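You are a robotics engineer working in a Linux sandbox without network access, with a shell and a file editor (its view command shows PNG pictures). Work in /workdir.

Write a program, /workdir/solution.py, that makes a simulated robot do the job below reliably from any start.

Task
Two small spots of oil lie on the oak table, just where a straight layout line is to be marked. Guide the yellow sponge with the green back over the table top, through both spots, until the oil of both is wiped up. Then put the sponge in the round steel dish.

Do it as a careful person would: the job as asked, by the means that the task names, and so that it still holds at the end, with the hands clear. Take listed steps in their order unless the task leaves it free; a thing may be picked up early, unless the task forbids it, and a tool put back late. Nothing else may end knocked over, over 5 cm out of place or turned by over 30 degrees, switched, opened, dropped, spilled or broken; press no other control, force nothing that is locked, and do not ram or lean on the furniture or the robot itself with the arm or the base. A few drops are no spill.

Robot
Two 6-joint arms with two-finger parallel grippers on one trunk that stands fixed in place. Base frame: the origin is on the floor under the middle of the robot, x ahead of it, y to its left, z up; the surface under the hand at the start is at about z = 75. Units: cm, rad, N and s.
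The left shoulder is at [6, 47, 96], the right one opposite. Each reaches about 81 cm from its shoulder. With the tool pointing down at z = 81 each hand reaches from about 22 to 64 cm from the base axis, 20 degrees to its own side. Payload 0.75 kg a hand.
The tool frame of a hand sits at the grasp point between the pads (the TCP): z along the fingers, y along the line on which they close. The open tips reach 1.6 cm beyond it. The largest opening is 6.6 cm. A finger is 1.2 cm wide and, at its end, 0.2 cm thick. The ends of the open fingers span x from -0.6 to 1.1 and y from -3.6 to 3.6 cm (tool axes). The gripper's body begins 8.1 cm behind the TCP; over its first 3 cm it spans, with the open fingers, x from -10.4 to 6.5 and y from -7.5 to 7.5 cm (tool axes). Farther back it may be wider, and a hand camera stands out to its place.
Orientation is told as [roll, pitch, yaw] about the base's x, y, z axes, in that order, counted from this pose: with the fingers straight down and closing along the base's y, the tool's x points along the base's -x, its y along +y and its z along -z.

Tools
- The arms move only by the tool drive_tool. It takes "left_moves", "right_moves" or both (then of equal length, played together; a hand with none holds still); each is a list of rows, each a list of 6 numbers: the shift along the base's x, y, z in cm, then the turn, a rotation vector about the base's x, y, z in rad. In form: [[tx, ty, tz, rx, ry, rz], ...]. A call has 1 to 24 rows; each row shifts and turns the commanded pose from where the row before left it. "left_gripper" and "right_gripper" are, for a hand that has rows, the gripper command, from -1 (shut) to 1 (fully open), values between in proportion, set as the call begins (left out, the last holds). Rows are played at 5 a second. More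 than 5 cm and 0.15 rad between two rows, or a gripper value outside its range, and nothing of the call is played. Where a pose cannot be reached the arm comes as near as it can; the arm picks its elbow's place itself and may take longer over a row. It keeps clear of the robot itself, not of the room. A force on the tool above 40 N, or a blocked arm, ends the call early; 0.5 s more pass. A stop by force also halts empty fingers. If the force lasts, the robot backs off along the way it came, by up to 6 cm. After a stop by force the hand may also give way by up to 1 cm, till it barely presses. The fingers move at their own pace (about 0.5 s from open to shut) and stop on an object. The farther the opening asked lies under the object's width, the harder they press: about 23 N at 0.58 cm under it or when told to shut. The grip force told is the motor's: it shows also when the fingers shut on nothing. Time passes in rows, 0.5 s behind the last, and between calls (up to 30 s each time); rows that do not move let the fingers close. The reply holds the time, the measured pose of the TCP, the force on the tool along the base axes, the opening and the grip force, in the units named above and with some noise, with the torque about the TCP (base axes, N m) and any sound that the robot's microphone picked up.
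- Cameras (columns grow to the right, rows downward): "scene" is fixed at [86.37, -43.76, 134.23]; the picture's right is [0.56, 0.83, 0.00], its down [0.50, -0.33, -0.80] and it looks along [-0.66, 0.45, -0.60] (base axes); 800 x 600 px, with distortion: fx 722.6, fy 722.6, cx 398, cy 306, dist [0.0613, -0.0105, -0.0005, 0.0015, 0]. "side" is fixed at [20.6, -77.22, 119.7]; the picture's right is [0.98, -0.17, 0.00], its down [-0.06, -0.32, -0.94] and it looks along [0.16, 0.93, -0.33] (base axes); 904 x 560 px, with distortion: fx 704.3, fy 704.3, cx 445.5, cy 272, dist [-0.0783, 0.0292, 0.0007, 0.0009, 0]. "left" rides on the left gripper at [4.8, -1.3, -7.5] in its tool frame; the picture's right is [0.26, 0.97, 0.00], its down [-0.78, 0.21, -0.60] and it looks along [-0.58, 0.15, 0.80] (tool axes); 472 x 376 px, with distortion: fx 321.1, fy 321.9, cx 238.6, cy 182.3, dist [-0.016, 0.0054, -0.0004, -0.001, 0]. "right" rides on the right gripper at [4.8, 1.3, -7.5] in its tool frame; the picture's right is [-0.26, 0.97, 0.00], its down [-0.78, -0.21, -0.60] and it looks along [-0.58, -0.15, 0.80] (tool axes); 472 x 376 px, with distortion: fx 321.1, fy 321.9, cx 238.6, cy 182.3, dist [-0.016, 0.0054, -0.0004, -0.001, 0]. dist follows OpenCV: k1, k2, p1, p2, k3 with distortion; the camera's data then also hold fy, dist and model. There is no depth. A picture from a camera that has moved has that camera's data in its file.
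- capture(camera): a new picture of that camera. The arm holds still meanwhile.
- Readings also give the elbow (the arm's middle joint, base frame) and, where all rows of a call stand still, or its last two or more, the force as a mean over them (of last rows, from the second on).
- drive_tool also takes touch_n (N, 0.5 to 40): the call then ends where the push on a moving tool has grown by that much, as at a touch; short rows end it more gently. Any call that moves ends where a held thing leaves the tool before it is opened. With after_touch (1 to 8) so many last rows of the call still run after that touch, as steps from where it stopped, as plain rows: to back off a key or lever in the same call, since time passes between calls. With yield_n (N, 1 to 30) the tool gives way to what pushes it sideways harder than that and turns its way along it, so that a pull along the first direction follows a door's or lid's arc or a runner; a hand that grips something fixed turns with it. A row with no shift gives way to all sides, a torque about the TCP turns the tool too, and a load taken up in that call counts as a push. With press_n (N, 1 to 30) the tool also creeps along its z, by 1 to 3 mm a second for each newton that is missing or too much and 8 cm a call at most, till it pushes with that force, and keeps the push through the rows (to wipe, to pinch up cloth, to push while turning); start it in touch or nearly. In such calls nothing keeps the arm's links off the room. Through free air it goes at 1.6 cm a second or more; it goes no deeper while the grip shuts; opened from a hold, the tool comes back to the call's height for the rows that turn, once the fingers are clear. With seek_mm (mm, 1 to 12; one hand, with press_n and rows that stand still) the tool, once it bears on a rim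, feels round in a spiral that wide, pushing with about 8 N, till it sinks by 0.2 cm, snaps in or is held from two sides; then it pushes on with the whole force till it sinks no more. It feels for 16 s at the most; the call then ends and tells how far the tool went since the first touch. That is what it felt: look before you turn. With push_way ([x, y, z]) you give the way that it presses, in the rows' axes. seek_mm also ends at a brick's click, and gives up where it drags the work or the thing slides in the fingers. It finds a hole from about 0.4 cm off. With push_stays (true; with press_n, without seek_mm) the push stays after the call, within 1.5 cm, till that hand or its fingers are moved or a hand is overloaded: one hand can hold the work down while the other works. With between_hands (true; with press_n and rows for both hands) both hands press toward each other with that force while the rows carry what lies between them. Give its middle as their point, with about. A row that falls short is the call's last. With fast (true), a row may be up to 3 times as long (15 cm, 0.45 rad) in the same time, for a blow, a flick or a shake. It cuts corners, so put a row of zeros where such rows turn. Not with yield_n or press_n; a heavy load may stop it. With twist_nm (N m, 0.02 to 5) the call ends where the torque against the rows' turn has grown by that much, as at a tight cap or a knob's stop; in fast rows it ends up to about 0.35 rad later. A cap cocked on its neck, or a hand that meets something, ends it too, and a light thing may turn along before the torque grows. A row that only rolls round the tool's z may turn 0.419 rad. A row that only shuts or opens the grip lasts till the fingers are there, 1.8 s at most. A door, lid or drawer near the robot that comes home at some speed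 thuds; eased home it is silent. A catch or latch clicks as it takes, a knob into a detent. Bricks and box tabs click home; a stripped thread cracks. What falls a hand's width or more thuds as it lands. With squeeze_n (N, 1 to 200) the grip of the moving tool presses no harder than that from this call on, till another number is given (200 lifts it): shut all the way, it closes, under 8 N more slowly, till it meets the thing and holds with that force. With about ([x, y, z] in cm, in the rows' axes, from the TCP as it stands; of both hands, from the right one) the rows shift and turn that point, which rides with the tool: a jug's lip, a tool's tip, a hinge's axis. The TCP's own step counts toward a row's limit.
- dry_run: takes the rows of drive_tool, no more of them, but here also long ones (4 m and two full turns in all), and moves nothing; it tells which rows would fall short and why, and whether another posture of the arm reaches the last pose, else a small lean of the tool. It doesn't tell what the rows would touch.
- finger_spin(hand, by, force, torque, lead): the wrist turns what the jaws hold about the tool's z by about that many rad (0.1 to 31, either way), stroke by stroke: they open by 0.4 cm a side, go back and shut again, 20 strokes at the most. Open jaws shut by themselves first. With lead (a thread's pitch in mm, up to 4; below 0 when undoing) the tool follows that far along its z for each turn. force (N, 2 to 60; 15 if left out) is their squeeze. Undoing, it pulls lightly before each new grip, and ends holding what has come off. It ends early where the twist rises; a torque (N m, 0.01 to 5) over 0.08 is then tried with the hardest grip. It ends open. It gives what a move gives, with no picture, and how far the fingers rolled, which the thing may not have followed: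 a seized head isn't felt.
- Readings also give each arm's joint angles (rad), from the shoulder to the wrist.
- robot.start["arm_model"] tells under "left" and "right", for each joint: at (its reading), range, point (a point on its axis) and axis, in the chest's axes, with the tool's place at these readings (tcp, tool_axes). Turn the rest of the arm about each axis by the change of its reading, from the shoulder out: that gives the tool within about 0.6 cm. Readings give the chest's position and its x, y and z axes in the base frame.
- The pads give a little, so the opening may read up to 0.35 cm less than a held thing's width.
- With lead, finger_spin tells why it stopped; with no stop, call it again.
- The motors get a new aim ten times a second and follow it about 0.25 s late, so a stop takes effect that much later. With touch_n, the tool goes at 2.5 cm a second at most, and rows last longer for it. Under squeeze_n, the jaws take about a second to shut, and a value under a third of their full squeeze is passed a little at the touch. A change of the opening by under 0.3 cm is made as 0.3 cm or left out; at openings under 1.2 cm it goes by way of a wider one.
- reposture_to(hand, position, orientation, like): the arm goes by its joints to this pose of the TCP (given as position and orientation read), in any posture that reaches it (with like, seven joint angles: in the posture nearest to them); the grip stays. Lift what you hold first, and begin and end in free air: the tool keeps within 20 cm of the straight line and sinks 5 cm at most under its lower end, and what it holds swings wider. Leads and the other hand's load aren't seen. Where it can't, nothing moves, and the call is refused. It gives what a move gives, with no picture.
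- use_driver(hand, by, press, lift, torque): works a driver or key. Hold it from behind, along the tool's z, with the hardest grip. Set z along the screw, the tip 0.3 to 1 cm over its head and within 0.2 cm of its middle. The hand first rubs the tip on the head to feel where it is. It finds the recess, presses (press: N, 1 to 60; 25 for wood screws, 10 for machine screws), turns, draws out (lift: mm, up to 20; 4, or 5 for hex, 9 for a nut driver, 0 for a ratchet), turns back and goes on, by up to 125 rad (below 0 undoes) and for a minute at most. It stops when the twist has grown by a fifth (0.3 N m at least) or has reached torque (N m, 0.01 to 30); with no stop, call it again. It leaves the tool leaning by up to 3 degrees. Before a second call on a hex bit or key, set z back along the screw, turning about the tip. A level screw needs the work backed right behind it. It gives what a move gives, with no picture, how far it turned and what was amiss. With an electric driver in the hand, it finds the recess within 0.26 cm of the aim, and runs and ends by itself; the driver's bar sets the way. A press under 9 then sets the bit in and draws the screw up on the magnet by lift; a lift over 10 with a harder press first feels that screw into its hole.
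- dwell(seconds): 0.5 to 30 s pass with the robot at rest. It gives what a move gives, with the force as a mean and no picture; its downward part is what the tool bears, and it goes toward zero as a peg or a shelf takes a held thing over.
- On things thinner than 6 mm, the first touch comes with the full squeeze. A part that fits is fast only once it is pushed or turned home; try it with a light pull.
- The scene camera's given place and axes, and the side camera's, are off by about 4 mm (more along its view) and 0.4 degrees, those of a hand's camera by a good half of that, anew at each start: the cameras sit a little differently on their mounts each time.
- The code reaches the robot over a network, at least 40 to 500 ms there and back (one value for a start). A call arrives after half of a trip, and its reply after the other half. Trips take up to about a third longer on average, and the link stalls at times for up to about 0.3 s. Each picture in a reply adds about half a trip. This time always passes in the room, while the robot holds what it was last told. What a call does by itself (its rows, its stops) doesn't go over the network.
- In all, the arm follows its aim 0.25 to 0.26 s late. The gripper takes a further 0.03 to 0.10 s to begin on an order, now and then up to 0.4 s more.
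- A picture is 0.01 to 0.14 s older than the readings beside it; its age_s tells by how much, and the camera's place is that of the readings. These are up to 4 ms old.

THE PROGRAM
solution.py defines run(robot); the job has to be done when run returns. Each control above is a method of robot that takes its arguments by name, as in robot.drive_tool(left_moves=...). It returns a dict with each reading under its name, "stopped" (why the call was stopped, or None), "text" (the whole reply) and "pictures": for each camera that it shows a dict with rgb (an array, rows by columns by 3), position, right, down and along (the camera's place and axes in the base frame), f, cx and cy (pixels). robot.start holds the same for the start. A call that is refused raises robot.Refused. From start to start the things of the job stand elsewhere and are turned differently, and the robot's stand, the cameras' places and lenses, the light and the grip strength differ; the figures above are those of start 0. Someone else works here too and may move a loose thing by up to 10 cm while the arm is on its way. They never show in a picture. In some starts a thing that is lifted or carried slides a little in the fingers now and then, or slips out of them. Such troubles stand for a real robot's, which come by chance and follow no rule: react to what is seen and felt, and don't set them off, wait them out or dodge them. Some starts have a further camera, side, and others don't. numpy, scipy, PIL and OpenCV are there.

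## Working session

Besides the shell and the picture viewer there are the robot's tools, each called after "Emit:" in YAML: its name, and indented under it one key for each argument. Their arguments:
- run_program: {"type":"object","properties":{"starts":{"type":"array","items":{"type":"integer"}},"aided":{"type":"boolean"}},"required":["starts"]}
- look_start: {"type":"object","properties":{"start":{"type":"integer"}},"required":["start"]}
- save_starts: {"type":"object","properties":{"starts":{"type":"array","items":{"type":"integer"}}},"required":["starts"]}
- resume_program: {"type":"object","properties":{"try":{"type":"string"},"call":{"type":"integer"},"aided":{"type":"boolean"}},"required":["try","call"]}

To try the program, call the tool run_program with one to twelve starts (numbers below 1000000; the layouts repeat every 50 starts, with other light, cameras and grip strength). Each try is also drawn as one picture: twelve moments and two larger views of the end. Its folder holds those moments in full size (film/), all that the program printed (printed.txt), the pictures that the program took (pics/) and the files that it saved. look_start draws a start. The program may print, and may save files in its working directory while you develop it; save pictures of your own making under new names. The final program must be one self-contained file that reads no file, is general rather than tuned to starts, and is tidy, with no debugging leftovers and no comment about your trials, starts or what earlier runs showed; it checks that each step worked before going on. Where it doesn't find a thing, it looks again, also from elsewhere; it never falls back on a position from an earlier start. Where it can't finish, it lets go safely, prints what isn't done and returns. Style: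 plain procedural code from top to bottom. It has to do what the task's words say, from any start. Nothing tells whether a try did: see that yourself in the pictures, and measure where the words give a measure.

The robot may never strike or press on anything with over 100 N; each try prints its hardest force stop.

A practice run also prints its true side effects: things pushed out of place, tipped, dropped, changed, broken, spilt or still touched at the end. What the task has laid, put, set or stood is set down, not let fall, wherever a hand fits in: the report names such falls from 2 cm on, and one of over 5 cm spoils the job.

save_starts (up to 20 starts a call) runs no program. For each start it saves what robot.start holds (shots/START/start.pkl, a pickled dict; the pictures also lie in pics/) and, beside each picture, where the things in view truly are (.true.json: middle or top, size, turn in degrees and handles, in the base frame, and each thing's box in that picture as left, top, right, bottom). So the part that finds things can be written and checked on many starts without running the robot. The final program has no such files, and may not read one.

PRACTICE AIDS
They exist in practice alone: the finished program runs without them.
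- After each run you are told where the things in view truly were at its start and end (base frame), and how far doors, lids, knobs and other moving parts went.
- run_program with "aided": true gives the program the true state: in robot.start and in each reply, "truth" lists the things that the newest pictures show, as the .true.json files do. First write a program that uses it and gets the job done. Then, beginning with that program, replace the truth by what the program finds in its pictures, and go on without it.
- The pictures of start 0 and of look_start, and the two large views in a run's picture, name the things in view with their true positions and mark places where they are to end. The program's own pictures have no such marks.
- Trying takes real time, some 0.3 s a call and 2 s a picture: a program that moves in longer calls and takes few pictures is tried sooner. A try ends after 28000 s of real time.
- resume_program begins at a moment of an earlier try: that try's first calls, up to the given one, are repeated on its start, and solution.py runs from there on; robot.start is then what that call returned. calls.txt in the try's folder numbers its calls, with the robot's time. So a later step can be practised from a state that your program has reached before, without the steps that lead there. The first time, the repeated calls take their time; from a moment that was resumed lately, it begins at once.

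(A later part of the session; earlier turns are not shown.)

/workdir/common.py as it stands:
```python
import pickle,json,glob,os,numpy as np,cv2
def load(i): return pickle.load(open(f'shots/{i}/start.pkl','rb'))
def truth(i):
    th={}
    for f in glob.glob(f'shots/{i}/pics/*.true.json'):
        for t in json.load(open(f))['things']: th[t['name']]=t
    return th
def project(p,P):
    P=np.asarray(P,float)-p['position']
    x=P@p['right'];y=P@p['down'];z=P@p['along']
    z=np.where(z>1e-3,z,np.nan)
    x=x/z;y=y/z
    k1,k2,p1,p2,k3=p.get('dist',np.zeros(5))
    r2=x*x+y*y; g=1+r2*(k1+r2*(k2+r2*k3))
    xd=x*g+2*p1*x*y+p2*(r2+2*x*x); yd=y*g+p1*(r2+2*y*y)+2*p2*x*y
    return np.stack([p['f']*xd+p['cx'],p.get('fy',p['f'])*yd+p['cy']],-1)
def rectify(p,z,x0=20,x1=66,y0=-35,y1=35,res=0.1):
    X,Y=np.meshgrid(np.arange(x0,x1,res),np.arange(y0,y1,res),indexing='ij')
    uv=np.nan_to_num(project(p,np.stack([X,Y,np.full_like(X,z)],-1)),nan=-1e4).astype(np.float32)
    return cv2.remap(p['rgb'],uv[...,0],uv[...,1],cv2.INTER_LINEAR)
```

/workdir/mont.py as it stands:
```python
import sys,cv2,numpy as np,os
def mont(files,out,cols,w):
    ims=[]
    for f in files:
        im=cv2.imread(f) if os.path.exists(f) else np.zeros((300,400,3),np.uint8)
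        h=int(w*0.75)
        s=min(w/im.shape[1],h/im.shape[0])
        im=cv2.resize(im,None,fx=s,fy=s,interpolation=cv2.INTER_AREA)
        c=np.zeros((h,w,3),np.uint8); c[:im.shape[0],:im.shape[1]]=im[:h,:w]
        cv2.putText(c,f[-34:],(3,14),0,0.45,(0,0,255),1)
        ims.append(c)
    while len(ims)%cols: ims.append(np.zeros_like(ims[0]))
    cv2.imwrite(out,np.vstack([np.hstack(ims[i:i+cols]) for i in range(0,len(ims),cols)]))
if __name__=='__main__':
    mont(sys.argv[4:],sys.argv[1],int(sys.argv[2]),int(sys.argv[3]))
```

View /workdir/view/c.png

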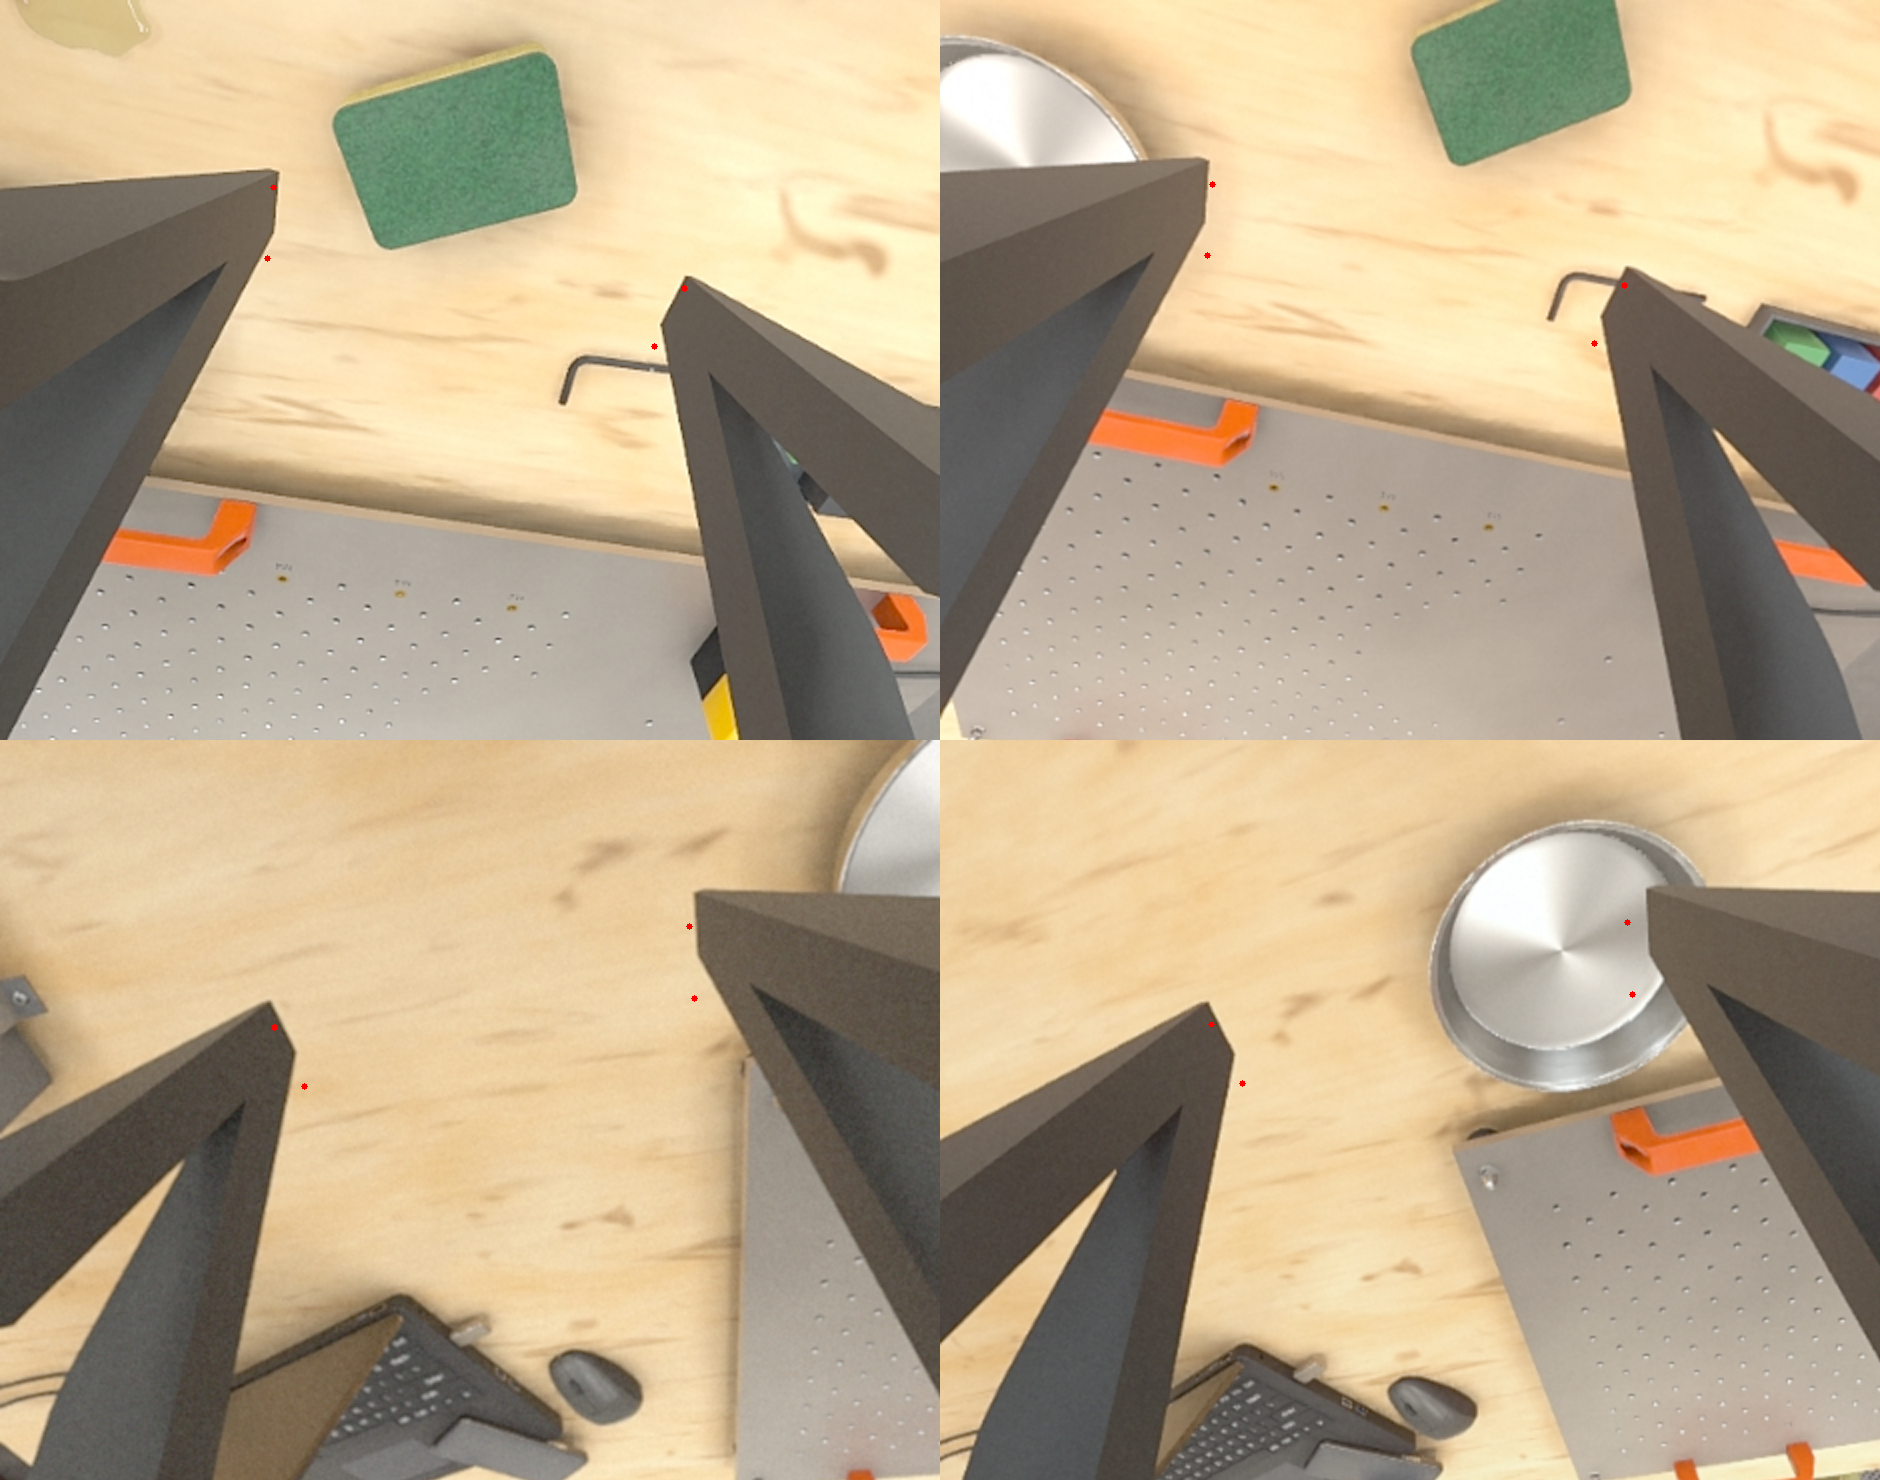

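```bash
cd /workdir; cat > explib.py <<'EOF'
import numpy as np
from scipy.spatial.transform import Rotation as Rot
np.set_printoptions(precision=2,suppress=True,linewidth=200)
R0=np.diag([-1.,1,-1])
def pose(r,h): return np.array(r[h+'_position']), Rot.from_euler('xyz',r[h+'_orientation']).as_matrix()@R0
def ori(yaw,tilt=0): return Rot.from_euler('xyz',[0,-tilt,yaw]).as_matrix()@R0
S={}
def init(robot):
    S['robot']=robot; S['r']=robot.start
    for h in ('left','right'): S[h]=pose(robot.start,h)
def tr(name='sponge'):
    return [t for t in S['r']['truth'] if t['name']==name][0]
def show(h,tag=''):
    r=S['r']; p,R=pose(r,h)
    print(tag,h,'t',r['time'],'p',p,'err',p-S[h][0],'rerr',np.degrees(Rot.from_matrix(R@S[h][1].T).as_rotvec()),'F',r[h+'_wrist_force'],'w',r[h+'_grip_width'],r[h+'_gripper_force'],r['stopped'])
def move(h,p,R=None,step=2.5,settle=2,grip=None,tag='',**k):
    p0,Ra=S[h]; p=np.array(p,float)
    if R is None: R=Ra
    rv=Rot.from_matrix(R@Ra.T).as_rotvec()
    n=int(max(1,np.ceil(np.linalg.norm(p-p0)/step),np.ceil(np.linalg.norm(rv)/0.12)))
    rows=[list((p-p0)/n)+list(rv/n)]*n+[[0]*6]*settle
    if grip is not None: k[h+'_gripper']=grip
    while rows:
        S['r']=r=S['robot'].drive_tool(**{h+'_moves':[[float(a) for a in x] for x in rows[:24]]},**k); rows=rows[24:]
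        if r['stopped']: break
    S[h]=(p,R); show(h,tag)
    if r['stopped']: print(r['text'][:300]); S[h]=(pose(r,h)[0],R)
    return r
def dwell(h,t):
    S['r']=S['robot'].dwell(seconds=t); show(h,'dwell')
def cap(c):
    r=S['robot'].capture(camera=c)
    if 'truth' in r:
        S['r']['truth']=r['truth']; print('cap',c,[t for t in r['truth'] if t['name']=='sponge'])
    return r['pictures'][c]
def sponge():
    t=tr(); c=np.array(t['corners']); e=[c[1]-c[0],c[2]-c[1]]; e=max(e,key=lambda v:np.hypot(*v[:2]))
    return np.array(t['centre']),np.arctan2(e[1],e[0])
EOF
cat explib.py > solution.py; cat >> solution.py <<'EOF'
def run(robot):
    init(robot)
    c,a=sponge(); yaw=(a+0.8+np.pi/2)%np.pi-np.pi/2-0.8
    print(c,a,yaw)
    R=ori(yaw)
    move('left',[c[0],c[1],88],R); cap('left')
    for k in range(4): dwell('left',0.5)
    move('left',[c[0],c[1],83],R,step=1.5); cap('left')
    for k in range(4): dwell('left',0.5)
    move('left',[c[0],c[1],80.8],R,step=0.5)
    for k in range(4): dwell('left',0.5)
    cap('left'); cap('scene')
    move('left',[c[0],c[1],79],R,step=0.3)
    cap('left'); cap('scene')
    move('left',[c[0],c[1],77.4],R,step=0.3)
    dwell('left',1)
    cap('left'); cap('scene')
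    for g in (0.7,0.5,0.3,0.0,-1):
        move('left',S['left'][0],grip=g,settle=4); cap('left')
    cap('scene'); cap('side')
    move('left',[c[0],c[1],82],R,step=1); cap('left'); cap('scene'); cap('side')
    move('left',[c[0],c[1],77.4],R,step=1)
    move('left',S['left'][0],grip=1,settle=4); cap('left')
    move('left',[c[0],c[1],88],R); cap('left')
EOF
```

```text
(no output)
```

Emit:
run_program:
  starts: [0,9]
  aided: true

```text
start 0: the program ran to its end; ended at 55 s after 47 calls; force stops 0; side effects: sponge was laid on the spill, not wiped over it; picture: runs/004_start0/film.png
truly, at the start (base frame, cm): sponge middle [37.9, 10.3, 76.6]; parts dish top [52.0, -10.0, 76.4], turned -90.0 degrees; hex key middle [49.5, 24.0, 75.2], turned -86.0 degrees; steel parts dish middle [52.0, -10.0, 77.1], turned -90.0 degrees; green practice cube middle [49.3, 34.7, 76.8], turned -88.0 degrees; blue practice cube middle [49.3, 38.5, 76.8], turned -90.0 degrees; cube tray middle [51.2, 38.5, 75.8], turned -90.0 degrees; black practice cube middle [53.1, 38.5, 76.8], turned -89.0 degrees; red practice cube middle [49.3, 42.3, 76.8], turned -92.0 degrees; yellow practice cube middle [53.1, 42.3, 76.8], turned -91.0 degrees
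truly, at the end (base frame, cm): sponge middle [34.9, 8.8, 76.6]; parts dish top [52.0, -10.0, 76.4], turned -90.0 degrees; hex key middle [49.5, 24.0, 75.2], turned -86.0 degrees; steel parts dish middle [52.0, -10.0, 77.1], turned -90.0 degrees; green practice cube middle [49.3, 34.7, 76.8], turned -88.0 degrees; blue practice cube middle [49.3, 38.5, 76.8], turned -90.0 degrees; cube tray middle [51.2, 38.5, 75.8], turned -90.0 degrees; black practice cube middle [53.1, 38.5, 76.8], turned -89.0 degrees; red practice cube middle [49.3, 42.3, 76.8], turned -92.0 degrees; yellow practice cube middle [53.1, 42.3, 76.8], turned -91.0 degrees; yellow box stop release knob middle [68.5, 39.7, 87.4], turned to -0.0 degrees (shut 0.0, open 40.0); yellow stop box middle [68.5, 40.4, 82.3], turned -90.0 degrees
truly, parts that move: yellow box stop release knob turns from 0 (shut) to 40 (open) degrees: -0 at the start, -0 to -0 on the way, -0 at the end
w 3.23 7.0 stopped in row 2 (left hand): the held thing left the tool; the commanded pose is now the measured one
time: 40.0
left_position: [37.7, 10.25, 78.19]
left_orientation: [-0.03, -0.003, -1.095]
left_wrist_force: [0.9, 0.5, 2.0]
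left_mean force: [0.66, -1.15, 1.72]
left_wrist_torque: [-0.17, -0.1, -0.02]
left_grip_width: 3.23
left_gripper_force: 7.0
left_joint angles: [0.846, 0.7, 0.0, 1.473, 0.037, 0.9
cap left [{'name': 'sponge', 'centre': [37.7, 10.2, 76.7], 'corners': [[42.6, 7.9, 75.9], [38.7, 15.5, 75.7], [33.1, 12.8, 75.2], [37.0, 4.9, 76.7]], 'top_z': 78.6}]
 left t 43.3 p [38.03 10.31 78.45] err [0.33 0.06 0.26] rerr [-1.19  1.06  0.35] F [3.6, -2.4, 4.7] w 0.99 20.1 None
cap left [{'name': 'sponge', 'centre': [37.7, 10.2, 76.7], 'corners': [[42.6, 8.2, 76.2], [38.9, 15.1, 76.2], [33.0, 12.5, 75.6], [37.1, 4.9, 75.4]], 'top_z': 78.9}]
cap scene [{'name': 'sponge', 'centre': [37.7, 10.2, 76.7], 'corners': [[42.6, 8.2, 76.2], [38.9, 15.1, 76.2], [33.0, 12.5, 75.6], [37.1, 4.9, 75.4]], 'top_z': 78.9}]
cap side [{'name': 'sponge', 'centre': [37.7, 10.2, 76.7], 'corners': [[42.6, 8.2, 76.2], [38.9, 15.1, 76.3], [33.0, 12.5, 75.6], [37.1, 4.9, 75.4]], 'top_z': 78.9}]
 left t 46.5 p [37.57 10.71 80.51] err [-0.33  0.41 -1.49] rerr [0.25 2.51 0.27] F [-2.3, 3.4, -8.5] w 0.78 15.6 None
cap left [{'name': 'sponge', 'centre': [36.7, 10.1, 77.8], 'corners': [[41.9, 8.5, 78.0], [37.2, 15.5, 77.6], [31.6, 12.1, 77.6], [36.5, 4.6, 77.9]], 'top_z': 80.6}]
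cap scene [{'name': 'sponge', 'centre': [36.7, 10.1, 77.8], 'corners': [[41.9, 8.5, 78.1], [37.2, 15.5, 77.7], [31.6, 12.0, 77.7], [36.5, 4.6, 78.0]], 'top_z': 80.6}]
cap side [{'name': 'sponge', 'centre': [36.7, 10.1, 77.8], 'corners': [[41.9, 8.4, 78.1], [37.2, 15.5, 77.7], [31.6, 12.0, 77.7], [36.5, 4.6, 78.0]], 'top_z': 80.6}]
 left t 49.8 p [38.49 10.   78.58] err [ 0.59 -0.3   1.18] rerr [-2.13  0.38  0.39] F [2.9, -1.0, 9.0] w 0.75 14.6 None
 left t 52.4 p [38.8  10.21 78.61] err [ 0.9  -0.09  1.21] rerr [-2.08  0.27  0.68] F [-2.2, 5.1, 1.2] w 6.54 0.1 None
cap left [{'name': 'sponge', 'centre': [35.9, 8.6, 76.6], 'corners': [[41.2, 7.0, 75.8], [35.6, 14.1, 75.6], [30.8, 10.2, 77.8], [36.3, 3.2, 77.9]], 'top_z': 78.6}]
 left t 54.9 p [37.75 10.49 86.47] err [-0.15  0.19 -1.53] rerr [0.22 2.57 0.32] F [-2.7, 3.8, -8.5] w 6.59 0.0 None
cap left [{'name': 'sponge', 'centre': [34.9, 8.8, 76.6], 'corners': [[40.2, 7.5, 75.3], [34.1, 14.1, 75.3], [29.7, 10.0, 77.9], [35.8, 3.4, 75.3]], 'top_z': 78.2}]

start 9: the program ran to its end; ended at 51 s after 47 calls; force stops 0; side effects: sponge was laid on the spill, not wiped over it; picture: runs/004_start9/film.png
truly, at the start (base frame, cm): sponge middle [35.8, 7.3, 76.6]; parts dish top [52.0, -10.0, 76.4], turned -90.0 degrees; hex key middle [49.5, 24.0, 75.2], turned -86.0 degrees; steel parts dish middle [52.0, -10.0, 77.1], turned -90.0 degrees; green practice cube middle [49.3, 34.7, 76.8], turned -88.0 degrees; blue practice cube middle [49.3, 38.5, 76.8], turned -90.0 degrees; cube tray middle [51.2, 38.5, 75.8], turned -90.0 degrees; black practice cube middle [53.1, 38.5, 76.8], turned -89.0 degrees; red practice cube middle [49.3, 42.3, 76.8], turned -92.0 degrees; yellow practice cube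 middle [53.1, 42.3, 76.8], turned -91.0 degrees
truly, at the end (base frame, cm): sponge middle [34.2, 4.2, 76.6]; parts dish top [52.0, -10.0, 76.4], turned -90.0 degrees; hex key middle [49.5, 24.0, 75.2], turned -86.0 degrees; steel parts dish middle [52.0, -10.0, 77.1], turned -90.0 degrees; green practice cube middle [49.3, 34.7, 76.8], turned -88.0 degrees; blue practice cube middle [49.3, 38.5, 76.8], turned -90.0 degrees; cube tray middle [51.2, 38.5, 75.8], turned -90.0 degrees; black practice cube middle [53.1, 38.5, 76.8], turned -89.0 degrees; red practice cube middle [49.3, 42.3, 76.8], turned -92.0 degrees; yellow practice cube middle [53.1, 42.3, 76.8], turned -91.0 degrees
, 2.3] w 3.33 7.0 stopped in row 5 (left hand): the held thing left the tool; the commanded pose is now the measured one
time: 37.5
left_position: [35.69, 6.96, 78.2]
left_orientation: [-0.026, -0.016, -0.475]
left_wrist_force: [0.6, -0.1, 2.3]
left_mean force: [2.63, -2.84, 2.3]
left_wrist_torque: [-0.23, -0.09, -0.01]
left_grip_width: 3.33
left_gripper_force: 7.0
left_joint angles: [0.927, 0.721, 0.0, 1.429, 0.021, 
cap left [{'name': 'sponge', 'centre': [35.7, 7.1, 76.7], 'corners': [[41.1, 8.0, 75.8], [33.6, 11.8, 75.9], [30.5, 6.5, 75.3], [38.2, 2.4, 75.3]], 'top_z': 78.6}]
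 left t 40.1 p [35.76  6.9  78.42] err [ 0.07 -0.06  0.22] rerr [-1.98 -0.21 -0.15] F [6.0, -6.6, 4.7] w 1.17 25.7 None
cap left [{'name': 'sponge', 'centre': [35.8, 6.9, 76.7], 'corners': [[41.0, 8.1, 76.0], [34.2, 11.5, 76.6], [30.5, 6.4, 75.3], [38.1, 2.4, 75.3]], 'top_z': 79.0}]
cap scene [{'name': 'sponge', 'centre': [35.8, 6.9, 76.7], 'corners': [[41.0, 8.2, 76.0], [34.1, 11.5, 76.6], [30.5, 6.3, 75.3], [38.2, 2.4, 75.4]], 'top_z': 79.1}]
cap side [{'name': 'sponge', 'centre': [35.8, 6.9, 76.7], 'corners': [[41.0, 8.2, 76.0], [34.0, 11.5, 76.6], [30.5, 6.3, 75.3], [38.1, 2.4, 75.4]], 'top_z': 79.1}]
 left t 43.0 p [35.52  7.62 80.55] err [-0.28  0.32 -1.45] rerr [-0.24  1.03 -0.13] F [-2.1, 1.2, -8.8] w 0.66 19.4 None
cap left [{'name': 'sponge', 'centre': [34.9, 6.6, 77.7], 'corners': [[40.4, 7.3, 77.6], [33.1, 11.7, 78.0], [29.4, 6.2, 77.8], [37.1, 1.6, 77.6]], 'top_z': 80.5}]
cap scene [{'name': 'sponge', 'centre': [34.9, 6.6, 77.7], 'corners': [[40.4, 7.3, 77.6], [33.2, 11.7, 78.1], [29.5, 6.2, 77.8], [37.1, 1.6, 77.6]], 'top_z': 80.5}]
cap side [{'name': 'sponge', 'centre': [34.9, 6.6, 77.7], 'corners': [[40.4, 7.3, 77.6], [33.2, 11.7, 78.1], [29.5, 6.2, 77.8], [37.1, 1.6, 77.6]], 'top_z': 80.5}]
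 left t 46.0 p [36.29  6.95 78.65] err [ 0.49 -0.35  1.25] rerr [-2.7  -0.87 -0.12] F [3.2, -3.1, 8.8] w 0.63 18.8 None
 left t 48.0 p [36.37  7.07 78.54] err [ 0.57 -0.23  1.14] rerr [-2.44 -0.88  0.12] F [-0.5, 5.2, 7.7] w 6.54 0.0 None
cap left [{'name': 'sponge', 'centre': [34.9, 3.9, 76.6], 'corners': [[40.3, 3.7, 75.5], [33.2, 9.1, 75.6], [29.5, 4.3, 76.7], [36.6, -1.2, 77.9]], 'top_z': 78.4}]
 left t 50.4 p [35.75  7.55 86.46] err [-0.05  0.25 -1.54] rerr [-0.14  0.98 -0.08] F [-1.0, 1.7, -9.1] w 6.57 0.1 None
cap left [{'name': 'sponge', 'centre': [34.2, 4.2, 76.6], 'corners': [[39.5, 3.7, 75.3], [32.5, 9.3, 75.3], [28.8, 4.6, 77.9], [35.8, -1.0, 76.7]], 'top_z': 78.2}]
```

```bash
cd /workdir; grep -v '^left_\|^time' runs/004_start0/printed.txt | cut -c1-220; ls runs/004_start0/pics/*.png; python3 mont.py view/a.png 5 400 $(ls runs/004_start0/pics/0*_left.png | tail -n +2)
```

```text
[37.9 10.3 76.6] 2.044393856188508 -1.0971987974012853
 left t 3.1 p [37.54 10.36 88.57] err [-0.36  0.06  0.57] rerr [-0.27  1.41  0.07] F [-5.8, 6.8, 2.3] w 6.59 0.1 None
cap left [{'name': 'sponge', 'centre': [37.9, 10.3, 76.6], 'corners': [[42.6, 7.7, 75.3], [38.5, 15.7, 75.3], [33.2, 12.9, 75.3], [37.3, 4.9, 76.7]], 'top_z': 78.2}]
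dwell left t 4.8 p [37.56 10.35 88.56] err [-0.34  0.05  0.56] rerr [-0.27  1.41  0.07] F [-4.3, 4.6, 2.0] w 6.59 0.0 None
dwell left t 6.0 p [37.58 10.35 88.54] err [-0.32  0.05  0.54] rerr [-0.27  1.41  0.07] F [-5.9, 4.3, 2.0] w 6.59 0.0 None
dwell left t 7.3 p [37.59 10.35 88.53] err [-0.31  0.05  0.53] rerr [-0.27  1.41  0.07] F [-4.7, 4.4, 2.2] w 6.59 0.1 None
dwell left t 8.5 p [37.6  10.34 88.52] err [-0.3   0.04  0.52] rerr [-0.27  1.41  0.07] F [-3.6, 4.0, 2.4] w 6.59 0.1 None
 left t 10.5 p [37.76 10.28 83.83] err [-0.14 -0.02  0.83] rerr [-0.7   1.12  0.07] F [2.1, -3.7, 5.2] w 6.59 0.1 None
cap left [{'name': 'sponge', 'centre': [37.9, 10.3, 76.6], 'corners': [[42.6, 7.7, 75.3], [38.5, 15.7, 75.3], [33.2, 12.9, 75.3], [37.3, 4.9, 76.7]], 'top_z': 78.2}]
dwell left t 12.1 p [37.75 10.32 83.78] err [-0.15  0.02  0.78] rerr [-0.7   1.12  0.07] F [0.7, -3.2, 5.8] w 6.59 0.0 None
dwell left t 13.4 p [37.75 10.36 83.72] err [-0.15  0.06  0.72] rerr [-0.6   1.17  0.07] F [0.4, -2.5, 4.9] w 6.59 0.2 None
dwell left t 14.6 p [37.74 10.38 83.68] err [-0.16  0.08  0.68] rerr [-0.6   1.17  0.07] F [1.5, -0.9, 4.0] w 6.59 0.1 None
dwell left t 15.9 p [37.7  10.4  83.65] err [-0.2   0.1   0.65] rerr [-0.53  1.28  0.07] F [0.7, -1.4, 3.7] w 6.59 0.1 None
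 left t 18.0 p [37.88 10.28 81.61] err [-0.02 -0.02  0.81] rerr [-0.7   1.12  0.07] F [1.9, -4.7, 4.9] w 6.59 0.1 None
dwell left t 19.3 p [37.87 10.31 81.57] err [-0.03  0.01  0.77] rerr [-0.6   1.17  0.07] F [2.2, -4.0, 4.7] w 6.59 0.1 None
dwell left t 20.5 p [37.81 10.36 81.5 ] err [-0.09  0.06  0.7 ] rerr [-0.6   1.17  0.07] F [-1.1, 0.2, 4.9] w 6.59 0.0 None
dwell left t 21.8 p [37.81 10.37 81.47] err [-0.09  0.07  0.67] rerr [-0.65  1.27  0.07] F [-1.2, 1.0, 4.3] w 6.59 0.1 None
dwell left t 23.0 p [37.8  10.39 81.45] err [-0.1   0.09  0.65] rerr [-0.53  1.28  0.07] F [-1.1, 1.0, 4.5] w 6.59 0.0 None
cap left [{'name': 'sponge', 'centre': [37.9, 10.3, 76.6], 'corners': [[42.6, 7.7, 75.3], [38.5, 15.7, 75.3], [33.2, 12.9, 75.3], [37.3, 4.9, 76.7]], 'top_z': 78.2}]
cap scene [{'name': 'sponge', 'centre': [37.9, 10.3, 76.6], 'corners': [[42.6, 7.7, 75.3], [38.5, 15.7, 75.3], [33.2, 12.9, 75.3], [37.3, 4.9, 76.7]], 'top_z': 78.2}]
 left t 26.2 p [37.94 10.3  79.79] err [0.04 0.   0.79] rerr [-0.7   1.12  0.12] F [2.6, -2.6, 4.0] w 6.59 0.1 None
cap left [{'name': 'sponge', 'centre': [37.9, 10.3, 76.6], 'corners': [[42.6, 7.7, 75.3], [38.5, 15.7, 75.3], [33.2, 12.9, 75.3], [37.3, 4.9, 76.7]], 'top_z': 78.2}]
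cap scene [{'name': 'sponge', 'centre': [37.9, 10.3, 76.6], 'corners': [[42.6, 7.7, 75.3], [38.5, 15.7, 75.3], [33.2, 12.9, 75.3], [37.3, 4.9, 76.7]], 'top_z': 78.2}]
 left t 29.3 p [37.87 10.26 78.31] err [-0.03 -0.04  0.91] rerr [-0.84  1.25  0.24] F [0.4, 0.5, 7.3] w 6.59 0.1 None
dwell left t 31.1 p [37.85 10.27 78.28] err [-0.05 -0.03  0.88] rerr [-0.83  1.25  0.18] F [0.0, 0.1, 6.0] w 6.59 0.1 None
cap left [{'name': 'sponge', 'centre': [37.8, 10.2, 76.7], 'corners': [[42.6, 7.7, 75.8], [38.5, 15.7, 75.8], [33.0, 12.7, 77.7], [37.1, 4.9, 77.8]], 'top_z': 78.6}]
cap scene [{'name': 'sponge', 'centre': [37.8, 10.2, 76.8], 'corners': [[42.6, 7.7, 75.9], [38.5, 15.7, 75.8], [33.0, 12.7, 77.7], [37.1, 4.9, 77.8]], 'top_z': 78.6}]
 left t 33.8 p [37.81 10.28 78.18] err [-0.09 -0.02  0.78] rerr [-0.93  1.2  -0.11] F [4.4, -5.3, 6.7] w 5.7 1.9 None
cap left [{'name': 'sponge', 'centre': [37.8, 10.3, 76.7], 'corners': [[42.6, 7.7, 75.7], [38.5, 15.7, 75.6], [33.0, 12.7, 77.8], [37.1, 4.9, 77.9]], 'top_z': 78.5}]
 left t 36.1 p [37.79 10.3  78.15] err [-0.11  0.    0.75] rerr [-0.88  1.22 -0.11] F [-0.5, -1.4, 6.5] w 4.86 3.8 None
cap left [{'name': 'sponge', 'centre': [37.8, 10.3, 76.7], 'corners': [[42.6, 7.7, 75.8], [38.5, 15.6, 75.6], [33.1, 12.8, 76.6], [37.0, 4.9, 77.9]], 'top_z': 78.6}]
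 left t 38.0 p [37.78 10.26 78.14] err [-0.12 -0.04  0.74] rerr [-0.99  1.3  -0.05] F [6.8, -7.5, 1.7] w 4.46 4.2 stopped in row 2 (left hand): the held thing left the tool; the commanded pose is now the measured one
cap left [{'name': 'sponge', 'centre': [37.8, 10.2, 76.7], 'corners': [[42.6, 7.7, 75.8], [38.5, 15.6, 75.6], [33.1, 12.7, 76.6], [37.0, 4.9, 77.9]], 'top_z': 78.6}]
 left t 40.0 p [37.7  10.25 78.19] err [-0.08 -0.01  0.05] rerr [-0.94  1.45  0.12] F [0.9, 0.5, 2.0] w 3.23 7.0 stopped in row 2 (left hand): the held thing left the tool; the commanded pose is now the measured one
cap left [{'name': 'sponge', 'centre': [37.7, 10.2, 76.7], 'corners': [[42.6, 7.9, 75.9], [38.7, 15.5, 75.7], [33.1, 12.8, 75.2], [37.0, 4.9, 76.7]], 'top_z': 78.6}]
 left t 43.3 p [38.03 10.31 78.45] err [0.33 0.06 0.26] rerr [-1.19  1.06  0.35] F [3.6, -2.4, 4.7] w 0.99 20.1 None
cap left [{'name': 'sponge', 'centre': [37.7, 10.2, 76.7], 'corners': [[42.6, 8.2, 76.2], [38.9, 15.1, 76.2], [33.0, 12.5, 75.6], [37.1, 4.9, 75.4]], 'top_z': 78.9}]
cap scene [{'name': 'sponge', 'centre': [37.7, 10.2, 76.7], 'corners': [[42.6, 8.2, 76.2], [38.9, 15.1, 76.2], [33.0, 12.5, 75.6], [37.1, 4.9, 75.4]], 'top_z': 78.9}]
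cap side [{'name': 'sponge', 'centre': [37.7, 10.2, 76.7], 'corners': [[42.6, 8.2, 76.2], [38.9, 15.1, 76.3], [33.0, 12.5, 75.6], [37.1, 4.9, 75.4]], 'top_z': 78.9}]
 left t 46.5 p [37.57 10.71 80.51] err [-0.33  0.41 -1.49] rerr [0.25 2.51 0.27] F [-2.3, 3.4, -8.5] w 0.78 15.6 None
cap left [{'name': 'sponge', 'centre': [36.7, 10.1, 77.8], 'corners': [[41.9, 8.5, 78.0], [37.2, 15.5, 77.6], [31.6, 12.1, 77.6], [36.5, 4.6, 77.9]], 'top_z': 80.6}]
cap scene [{'name': 'sponge', 'centre': [36.7, 10.1, 77.8], 'corners': [[41.9, 8.5, 78.1], [37.2, 15.5, 77.7], [31.6, 12.0, 77.7], [36.5, 4.6, 78.0]], 'top_z': 80.6}]
cap side [{'name': 'sponge', 'centre': [36.7, 10.1, 77.8], 'corners': [[41.9, 8.4, 78.1], [37.2, 15.5, 77.7], [31.6, 12.0, 77.7], [36.5, 4.6, 78.0]], 'top_z': 80.6}]
 left t 49.8 p [38.49 10.   78.58] err [ 0.59 -0.3   1.18] rerr [-2.13  0.38  0.39] F [2.9, -1.0, 9.0] w 0.75 14.6 None
 left t 52.4 p [38.8  10.21 78.61] err [ 0.9  -0.09  1.21] rerr [-2.08  0.27  0.68] F [-2.2, 5.1, 1.2] w 6.54 0.1 None
cap left [{'name': 'sponge', 'centre': [35.9, 8.6, 76.6], 'corners': [[41.2, 7.0, 75.8], [35.6, 14.1, 75.6], [30.8, 10.2, 77.8], [36.3, 3.2, 77.9]], 'top_z': 78.6}]
 left t 54.9 p [37.75 10.49 86.47] err [-0.15  0.19 -1.53] rerr [0.22 2.57 0.32] F [-2.7, 3.8, -8.5] w 6.59 0.0 None
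cap left [{'name': 'sponge', 'centre': [34.9, 8.8, 76.6], 'corners': [[40.2, 7.5, 75.3], [34.1, 14.1, 75.3], [29.7, 10.0, 77.9], [35.8, 3.4, 75.3]], 'top_z': 78.2}]
runs/004_start0/pics/000_left.png
runs/004_start0/pics/000_right.png
runs/004_start0/pics/000_scene.png
runs/004_start0/pics/000_side.png
runs/004_start0/pics/002_left.png
runs/004_start0/pics/009_left.png
runs/004_start0/pics/022_left.png
runs/004_start0/pics/023_scene.png
runs/004_start0/pics/025_left.png
runs/004_start0/pics/026_scene.png
runs/004_start0/pics/029_left.png
runs/004_start0/pics/030_scene.png
runs/004_start0/pics/032_left.png
runs/004_start0/pics/034_left.png
runs/004_start0/pics/037_left.png
runs/004_start0/pics/039_left.png
runs/004_start0/pics/042_left.png
runs/004_start0/pics/043_scene.png
runs/004_start0/pics/044_side.png
runs/004_start0/pics/046_left.png
runs/004_start0/pics/047_scene.png
runs/004_start0/pics/048_side.png
runs/004_start0/pics/052_left.png
runs/004_start0/pics/054_left.png
```

View /workdir/view/a.png

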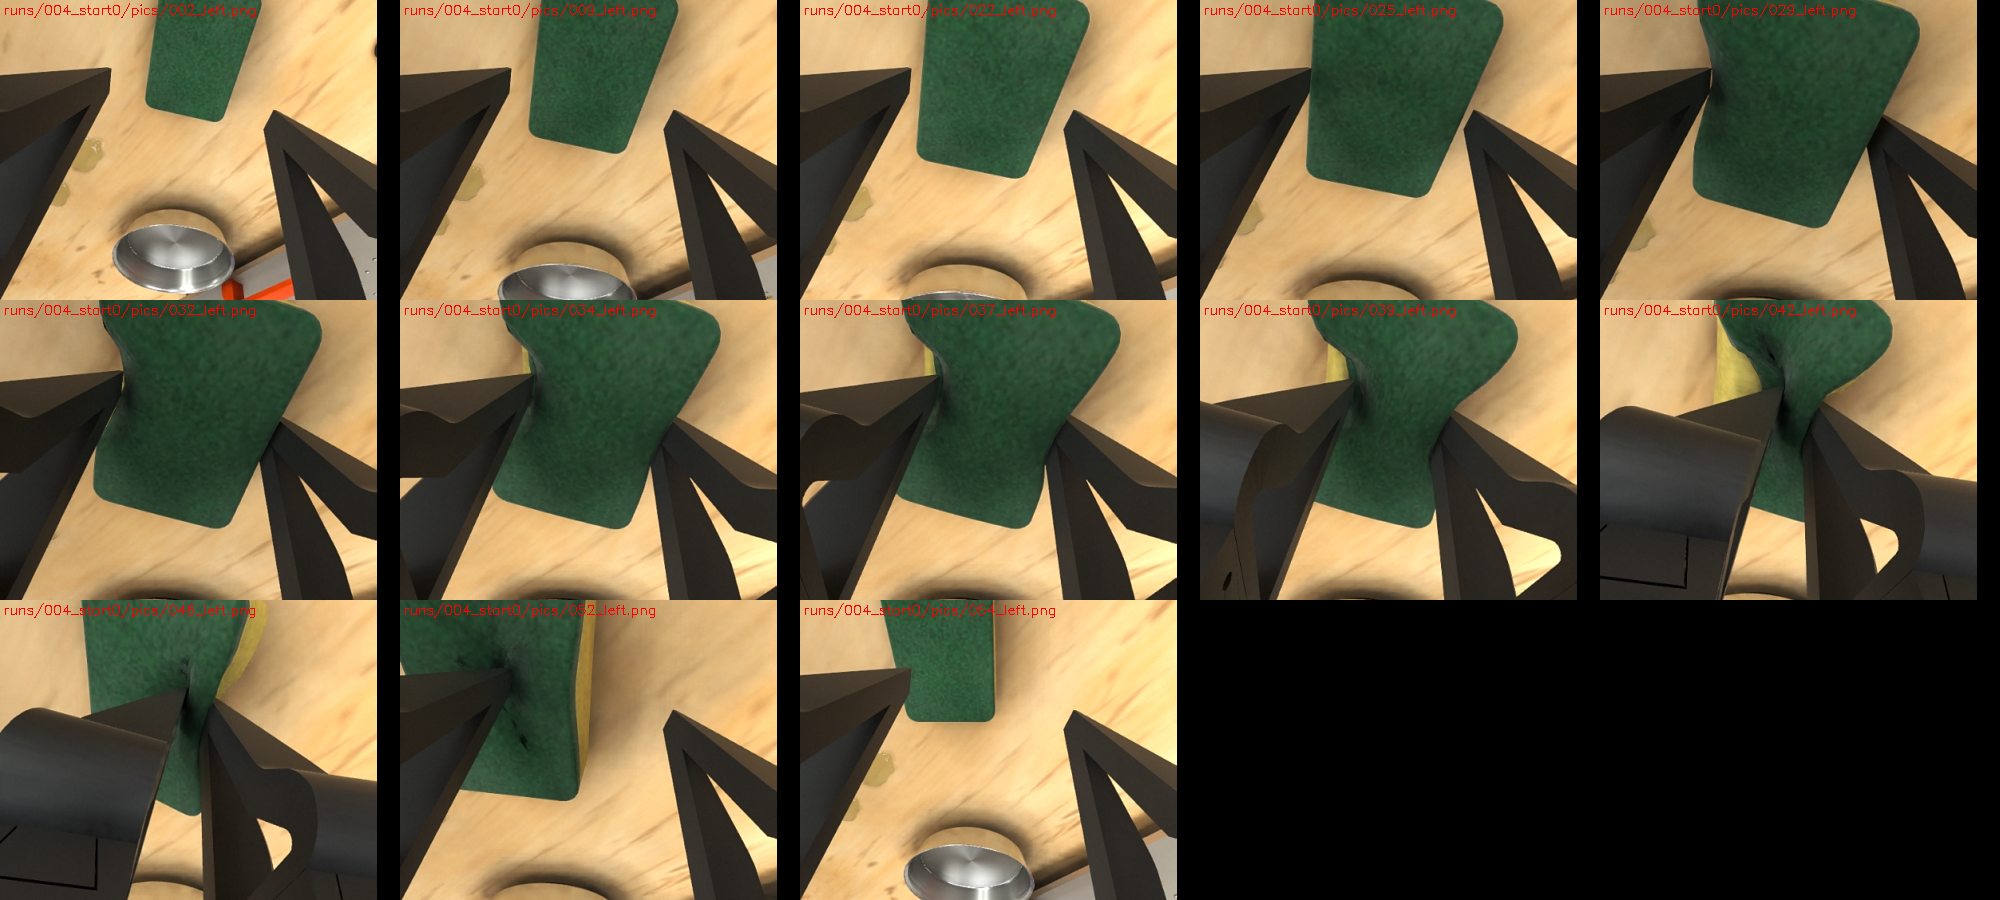

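```bash
cd /workdir; cat >> common.py <<'EOF'
from scipy.spatial.transform import Rotation as Rot
R0=np.diag([-1.,1,-1])
np.set_printoptions(precision=3,suppress=True,linewidth=200)
def pose(r,h): return np.array(r[h+'_position']), Rot.from_euler('xyz',r[h+'_orientation']).as_matrix()@R0
def rays(p,uv):
    K=np.array([[p['f'],0,p['cx']],[0,p.get('fy',p['f']),p['cy']],[0,0,1.]])
    n=cv2.undistortPoints(np.asarray(uv,float).reshape(-1,1,2),K,np.asarray(p['dist'],float)).reshape(-1,2)
    d=n[:,:1]*p['right']+n[:,1:]*p['down']+p['along']
    return d/np.linalg.norm(d,axis=1,keepdims=True)
def loadpic(f):
    p=json.load(open(f[:-4]+'.json'))
    for k in ('position','right','down','along','dist'): p[k]=np.array(p[k],float)
    p['rgb']=cv2.imread(f)[:,:,::-1].copy()
    return p
EOF
python3 - <<'EOF'
from common import *
# corners of finger tips over all starts, put on the plane z=1.6 of the tool
for h,sg in (('left',1),('right',-1)):
  out=[];px=[];cams=[]
  for i in range(40):
    s=load(i); p=s['pictures'][h]; P,R=pose(s,h)
    g=cv2.resize(p['rgb'][:,:,0].astype(np.float32),None,fx=4,fy=4,interpolation=cv2.INTER_CUBIC)
    res=[];pp=[]
    for y in (-3.3,3.3):
        u=project(p,P+R@np.array([0.4,y,1.6]))
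        x0,y0=int(u[0]-35)*4,int(u[1]-45)*4
        w=g[y0:y0+360,x0:x0+280]
        t=(np.percentile(w,10)+np.percentile(w,75))/2
        m=cv2.morphologyEx((w<t).astype(np.uint8),cv2.MORPH_OPEN,np.ones((3,3)))
        c=max(cv2.findContours(m,cv2.RETR_EXTERNAL,cv2.CHAIN_APPROX_NONE)[0],key=cv2.contourArea)[:,0]
        c=(c+[x0,y0]+0.5)/4-0.5
        d=rays(p,c)@R; o=(p['position']-P)@R
        q=o+d*((1.6-o[2])/d[:,2:])
        yy=q[:,1]*np.sign(y)
        a=np.argmax(q[:,0]*0.7-yy); b=np.argmax(-q[:,0]*0.25-yy)
        res+= [*q[a,:2],*q[b,:2]]; pp+=[*c[a],*c[b]]
    out.append(res);px.append(pp);cams.append(np.r_[(p['position']-P)@R,p['right']@R,p['along']@R])
  out=np.array(out);px=np.array(px)
  print(h,np.median(out,0),np.std(out,0)); print(np.median(px,0),np.std(px,0)); print(np.mean(cams,0),np.std(cams,0))
  print(out[:12])
EOF
```

```text
left [ 0.825 -3.279 -0.202 -3.258  0.8    3.209 -0.312  3.084] [0.291 0.384 0.373 0.457 0.316 0.399 0.559 0.463]
[136.125  86.125 134.75  117.375 341.875 137.875 316.375 163.625] [13.108  9.964 14.335 11.575 13.404  7.587 13.762 13.895]
[ 4.769 -1.264 -7.509  0.256  0.967 -0.    -0.577  0.153  0.802] [0.018 0.02  0.018 0.001 0.    0.001 0.001 0.001 0.001]
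[[ 0.851 -3.243 -0.132 -3.251  0.814  3.208 -1.016  2.601]
 [ 0.634 -3.52  -0.37  -3.506  0.638  3.094 -0.32   3.086]
 [ 0.802 -3.18  -0.184 -3.17   0.778  3.217 -0.145  3.208]
 [ 0.963 -2.94  -0.056 -2.936  0.951  3.668 -1.4    2.859]
 [ 0.838 -3.112 -0.174 -3.099  0.806  3.546 -0.13   3.538]
 [ 0.642 -3.36  -0.352 -3.363  0.623  3.089 -0.335  3.083]
 [ 0.017 -2.229 -0.809 -2.122  0.614  3.377 -0.325  3.372]
 [ 0.57  -3.5   -0.434 -3.486  0.547  3.175 -0.862  2.537]
 [ 0.939 -3.377 -0.029 -3.371  0.532  2.3   -0.25   2.301]
 [ 1.963 -2.506  0.533 -2.319  0.959  3.423  0.075  3.422]
 [ 0.935 -3.434 -1.226 -3.61   0.924  3.332 -0.047  3.32 ]
 [ 0.826 -3.146 -0.177 -3.142  0.795  3.481 -0.128  3.475]]
right [ 0.827 -3.231 -0.103 -3.223  0.747  3.114 -0.584  2.734] [0.158 0.153 0.154 0.154 0.514 0.534 0.378 0.551]
[133.875 137.625 146.5   161.625 335.     90.125 328.625 136.75 ] [ 4.367  4.367  4.002  3.862 16.64  19.759 17.156 12.443]
[ 4.765  1.261 -7.483 -0.256  0.967 -0.    -0.577 -0.153  0.802] [0.034 0.035 0.013 0.001 0.    0.001 0.001 0.001 0.001]
[[ 1.047 -3.157  0.095 -3.162  1.081  3.397  0.109  3.397]
 [ 0.874 -3.383 -0.061 -3.387  1.08   2.326 -0.601  2.227]
 [ 1.201 -3.519  0.185 -3.512  1.186  3.42   0.126  3.418]
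 [ 0.998 -3.31   0.058 -3.298  0.074  2.181 -0.442  2.111]
 [ 1.118 -3.425  0.141 -3.424  1.13   3.288  0.14   3.283]
 [ 0.702 -3.179 -0.248 -3.17  -0.117  2.166 -0.819  2.07 ]
 [ 0.846 -3.271 -0.109 -3.266  0.535  2.48  -0.799  2.059]
 [ 0.874 -3.08  -0.067 -3.079  0.023  2.22   0.006  2.218]
 [ 0.974 -3.179  0.009 -3.184  1.717  3.349 -1.103  3.181]
 [ 0.967 -3.396  0.007 -3.394  1.018  3.205 -0.789  2.724]
 [ 0.813 -3.319 -0.157 -3.315 -0.102  2.166 -0.678  2.089]
 [ 0.882 -2.95  -0.086 -2.945  1.135  3.156 -0.767  2.75 ]]
```

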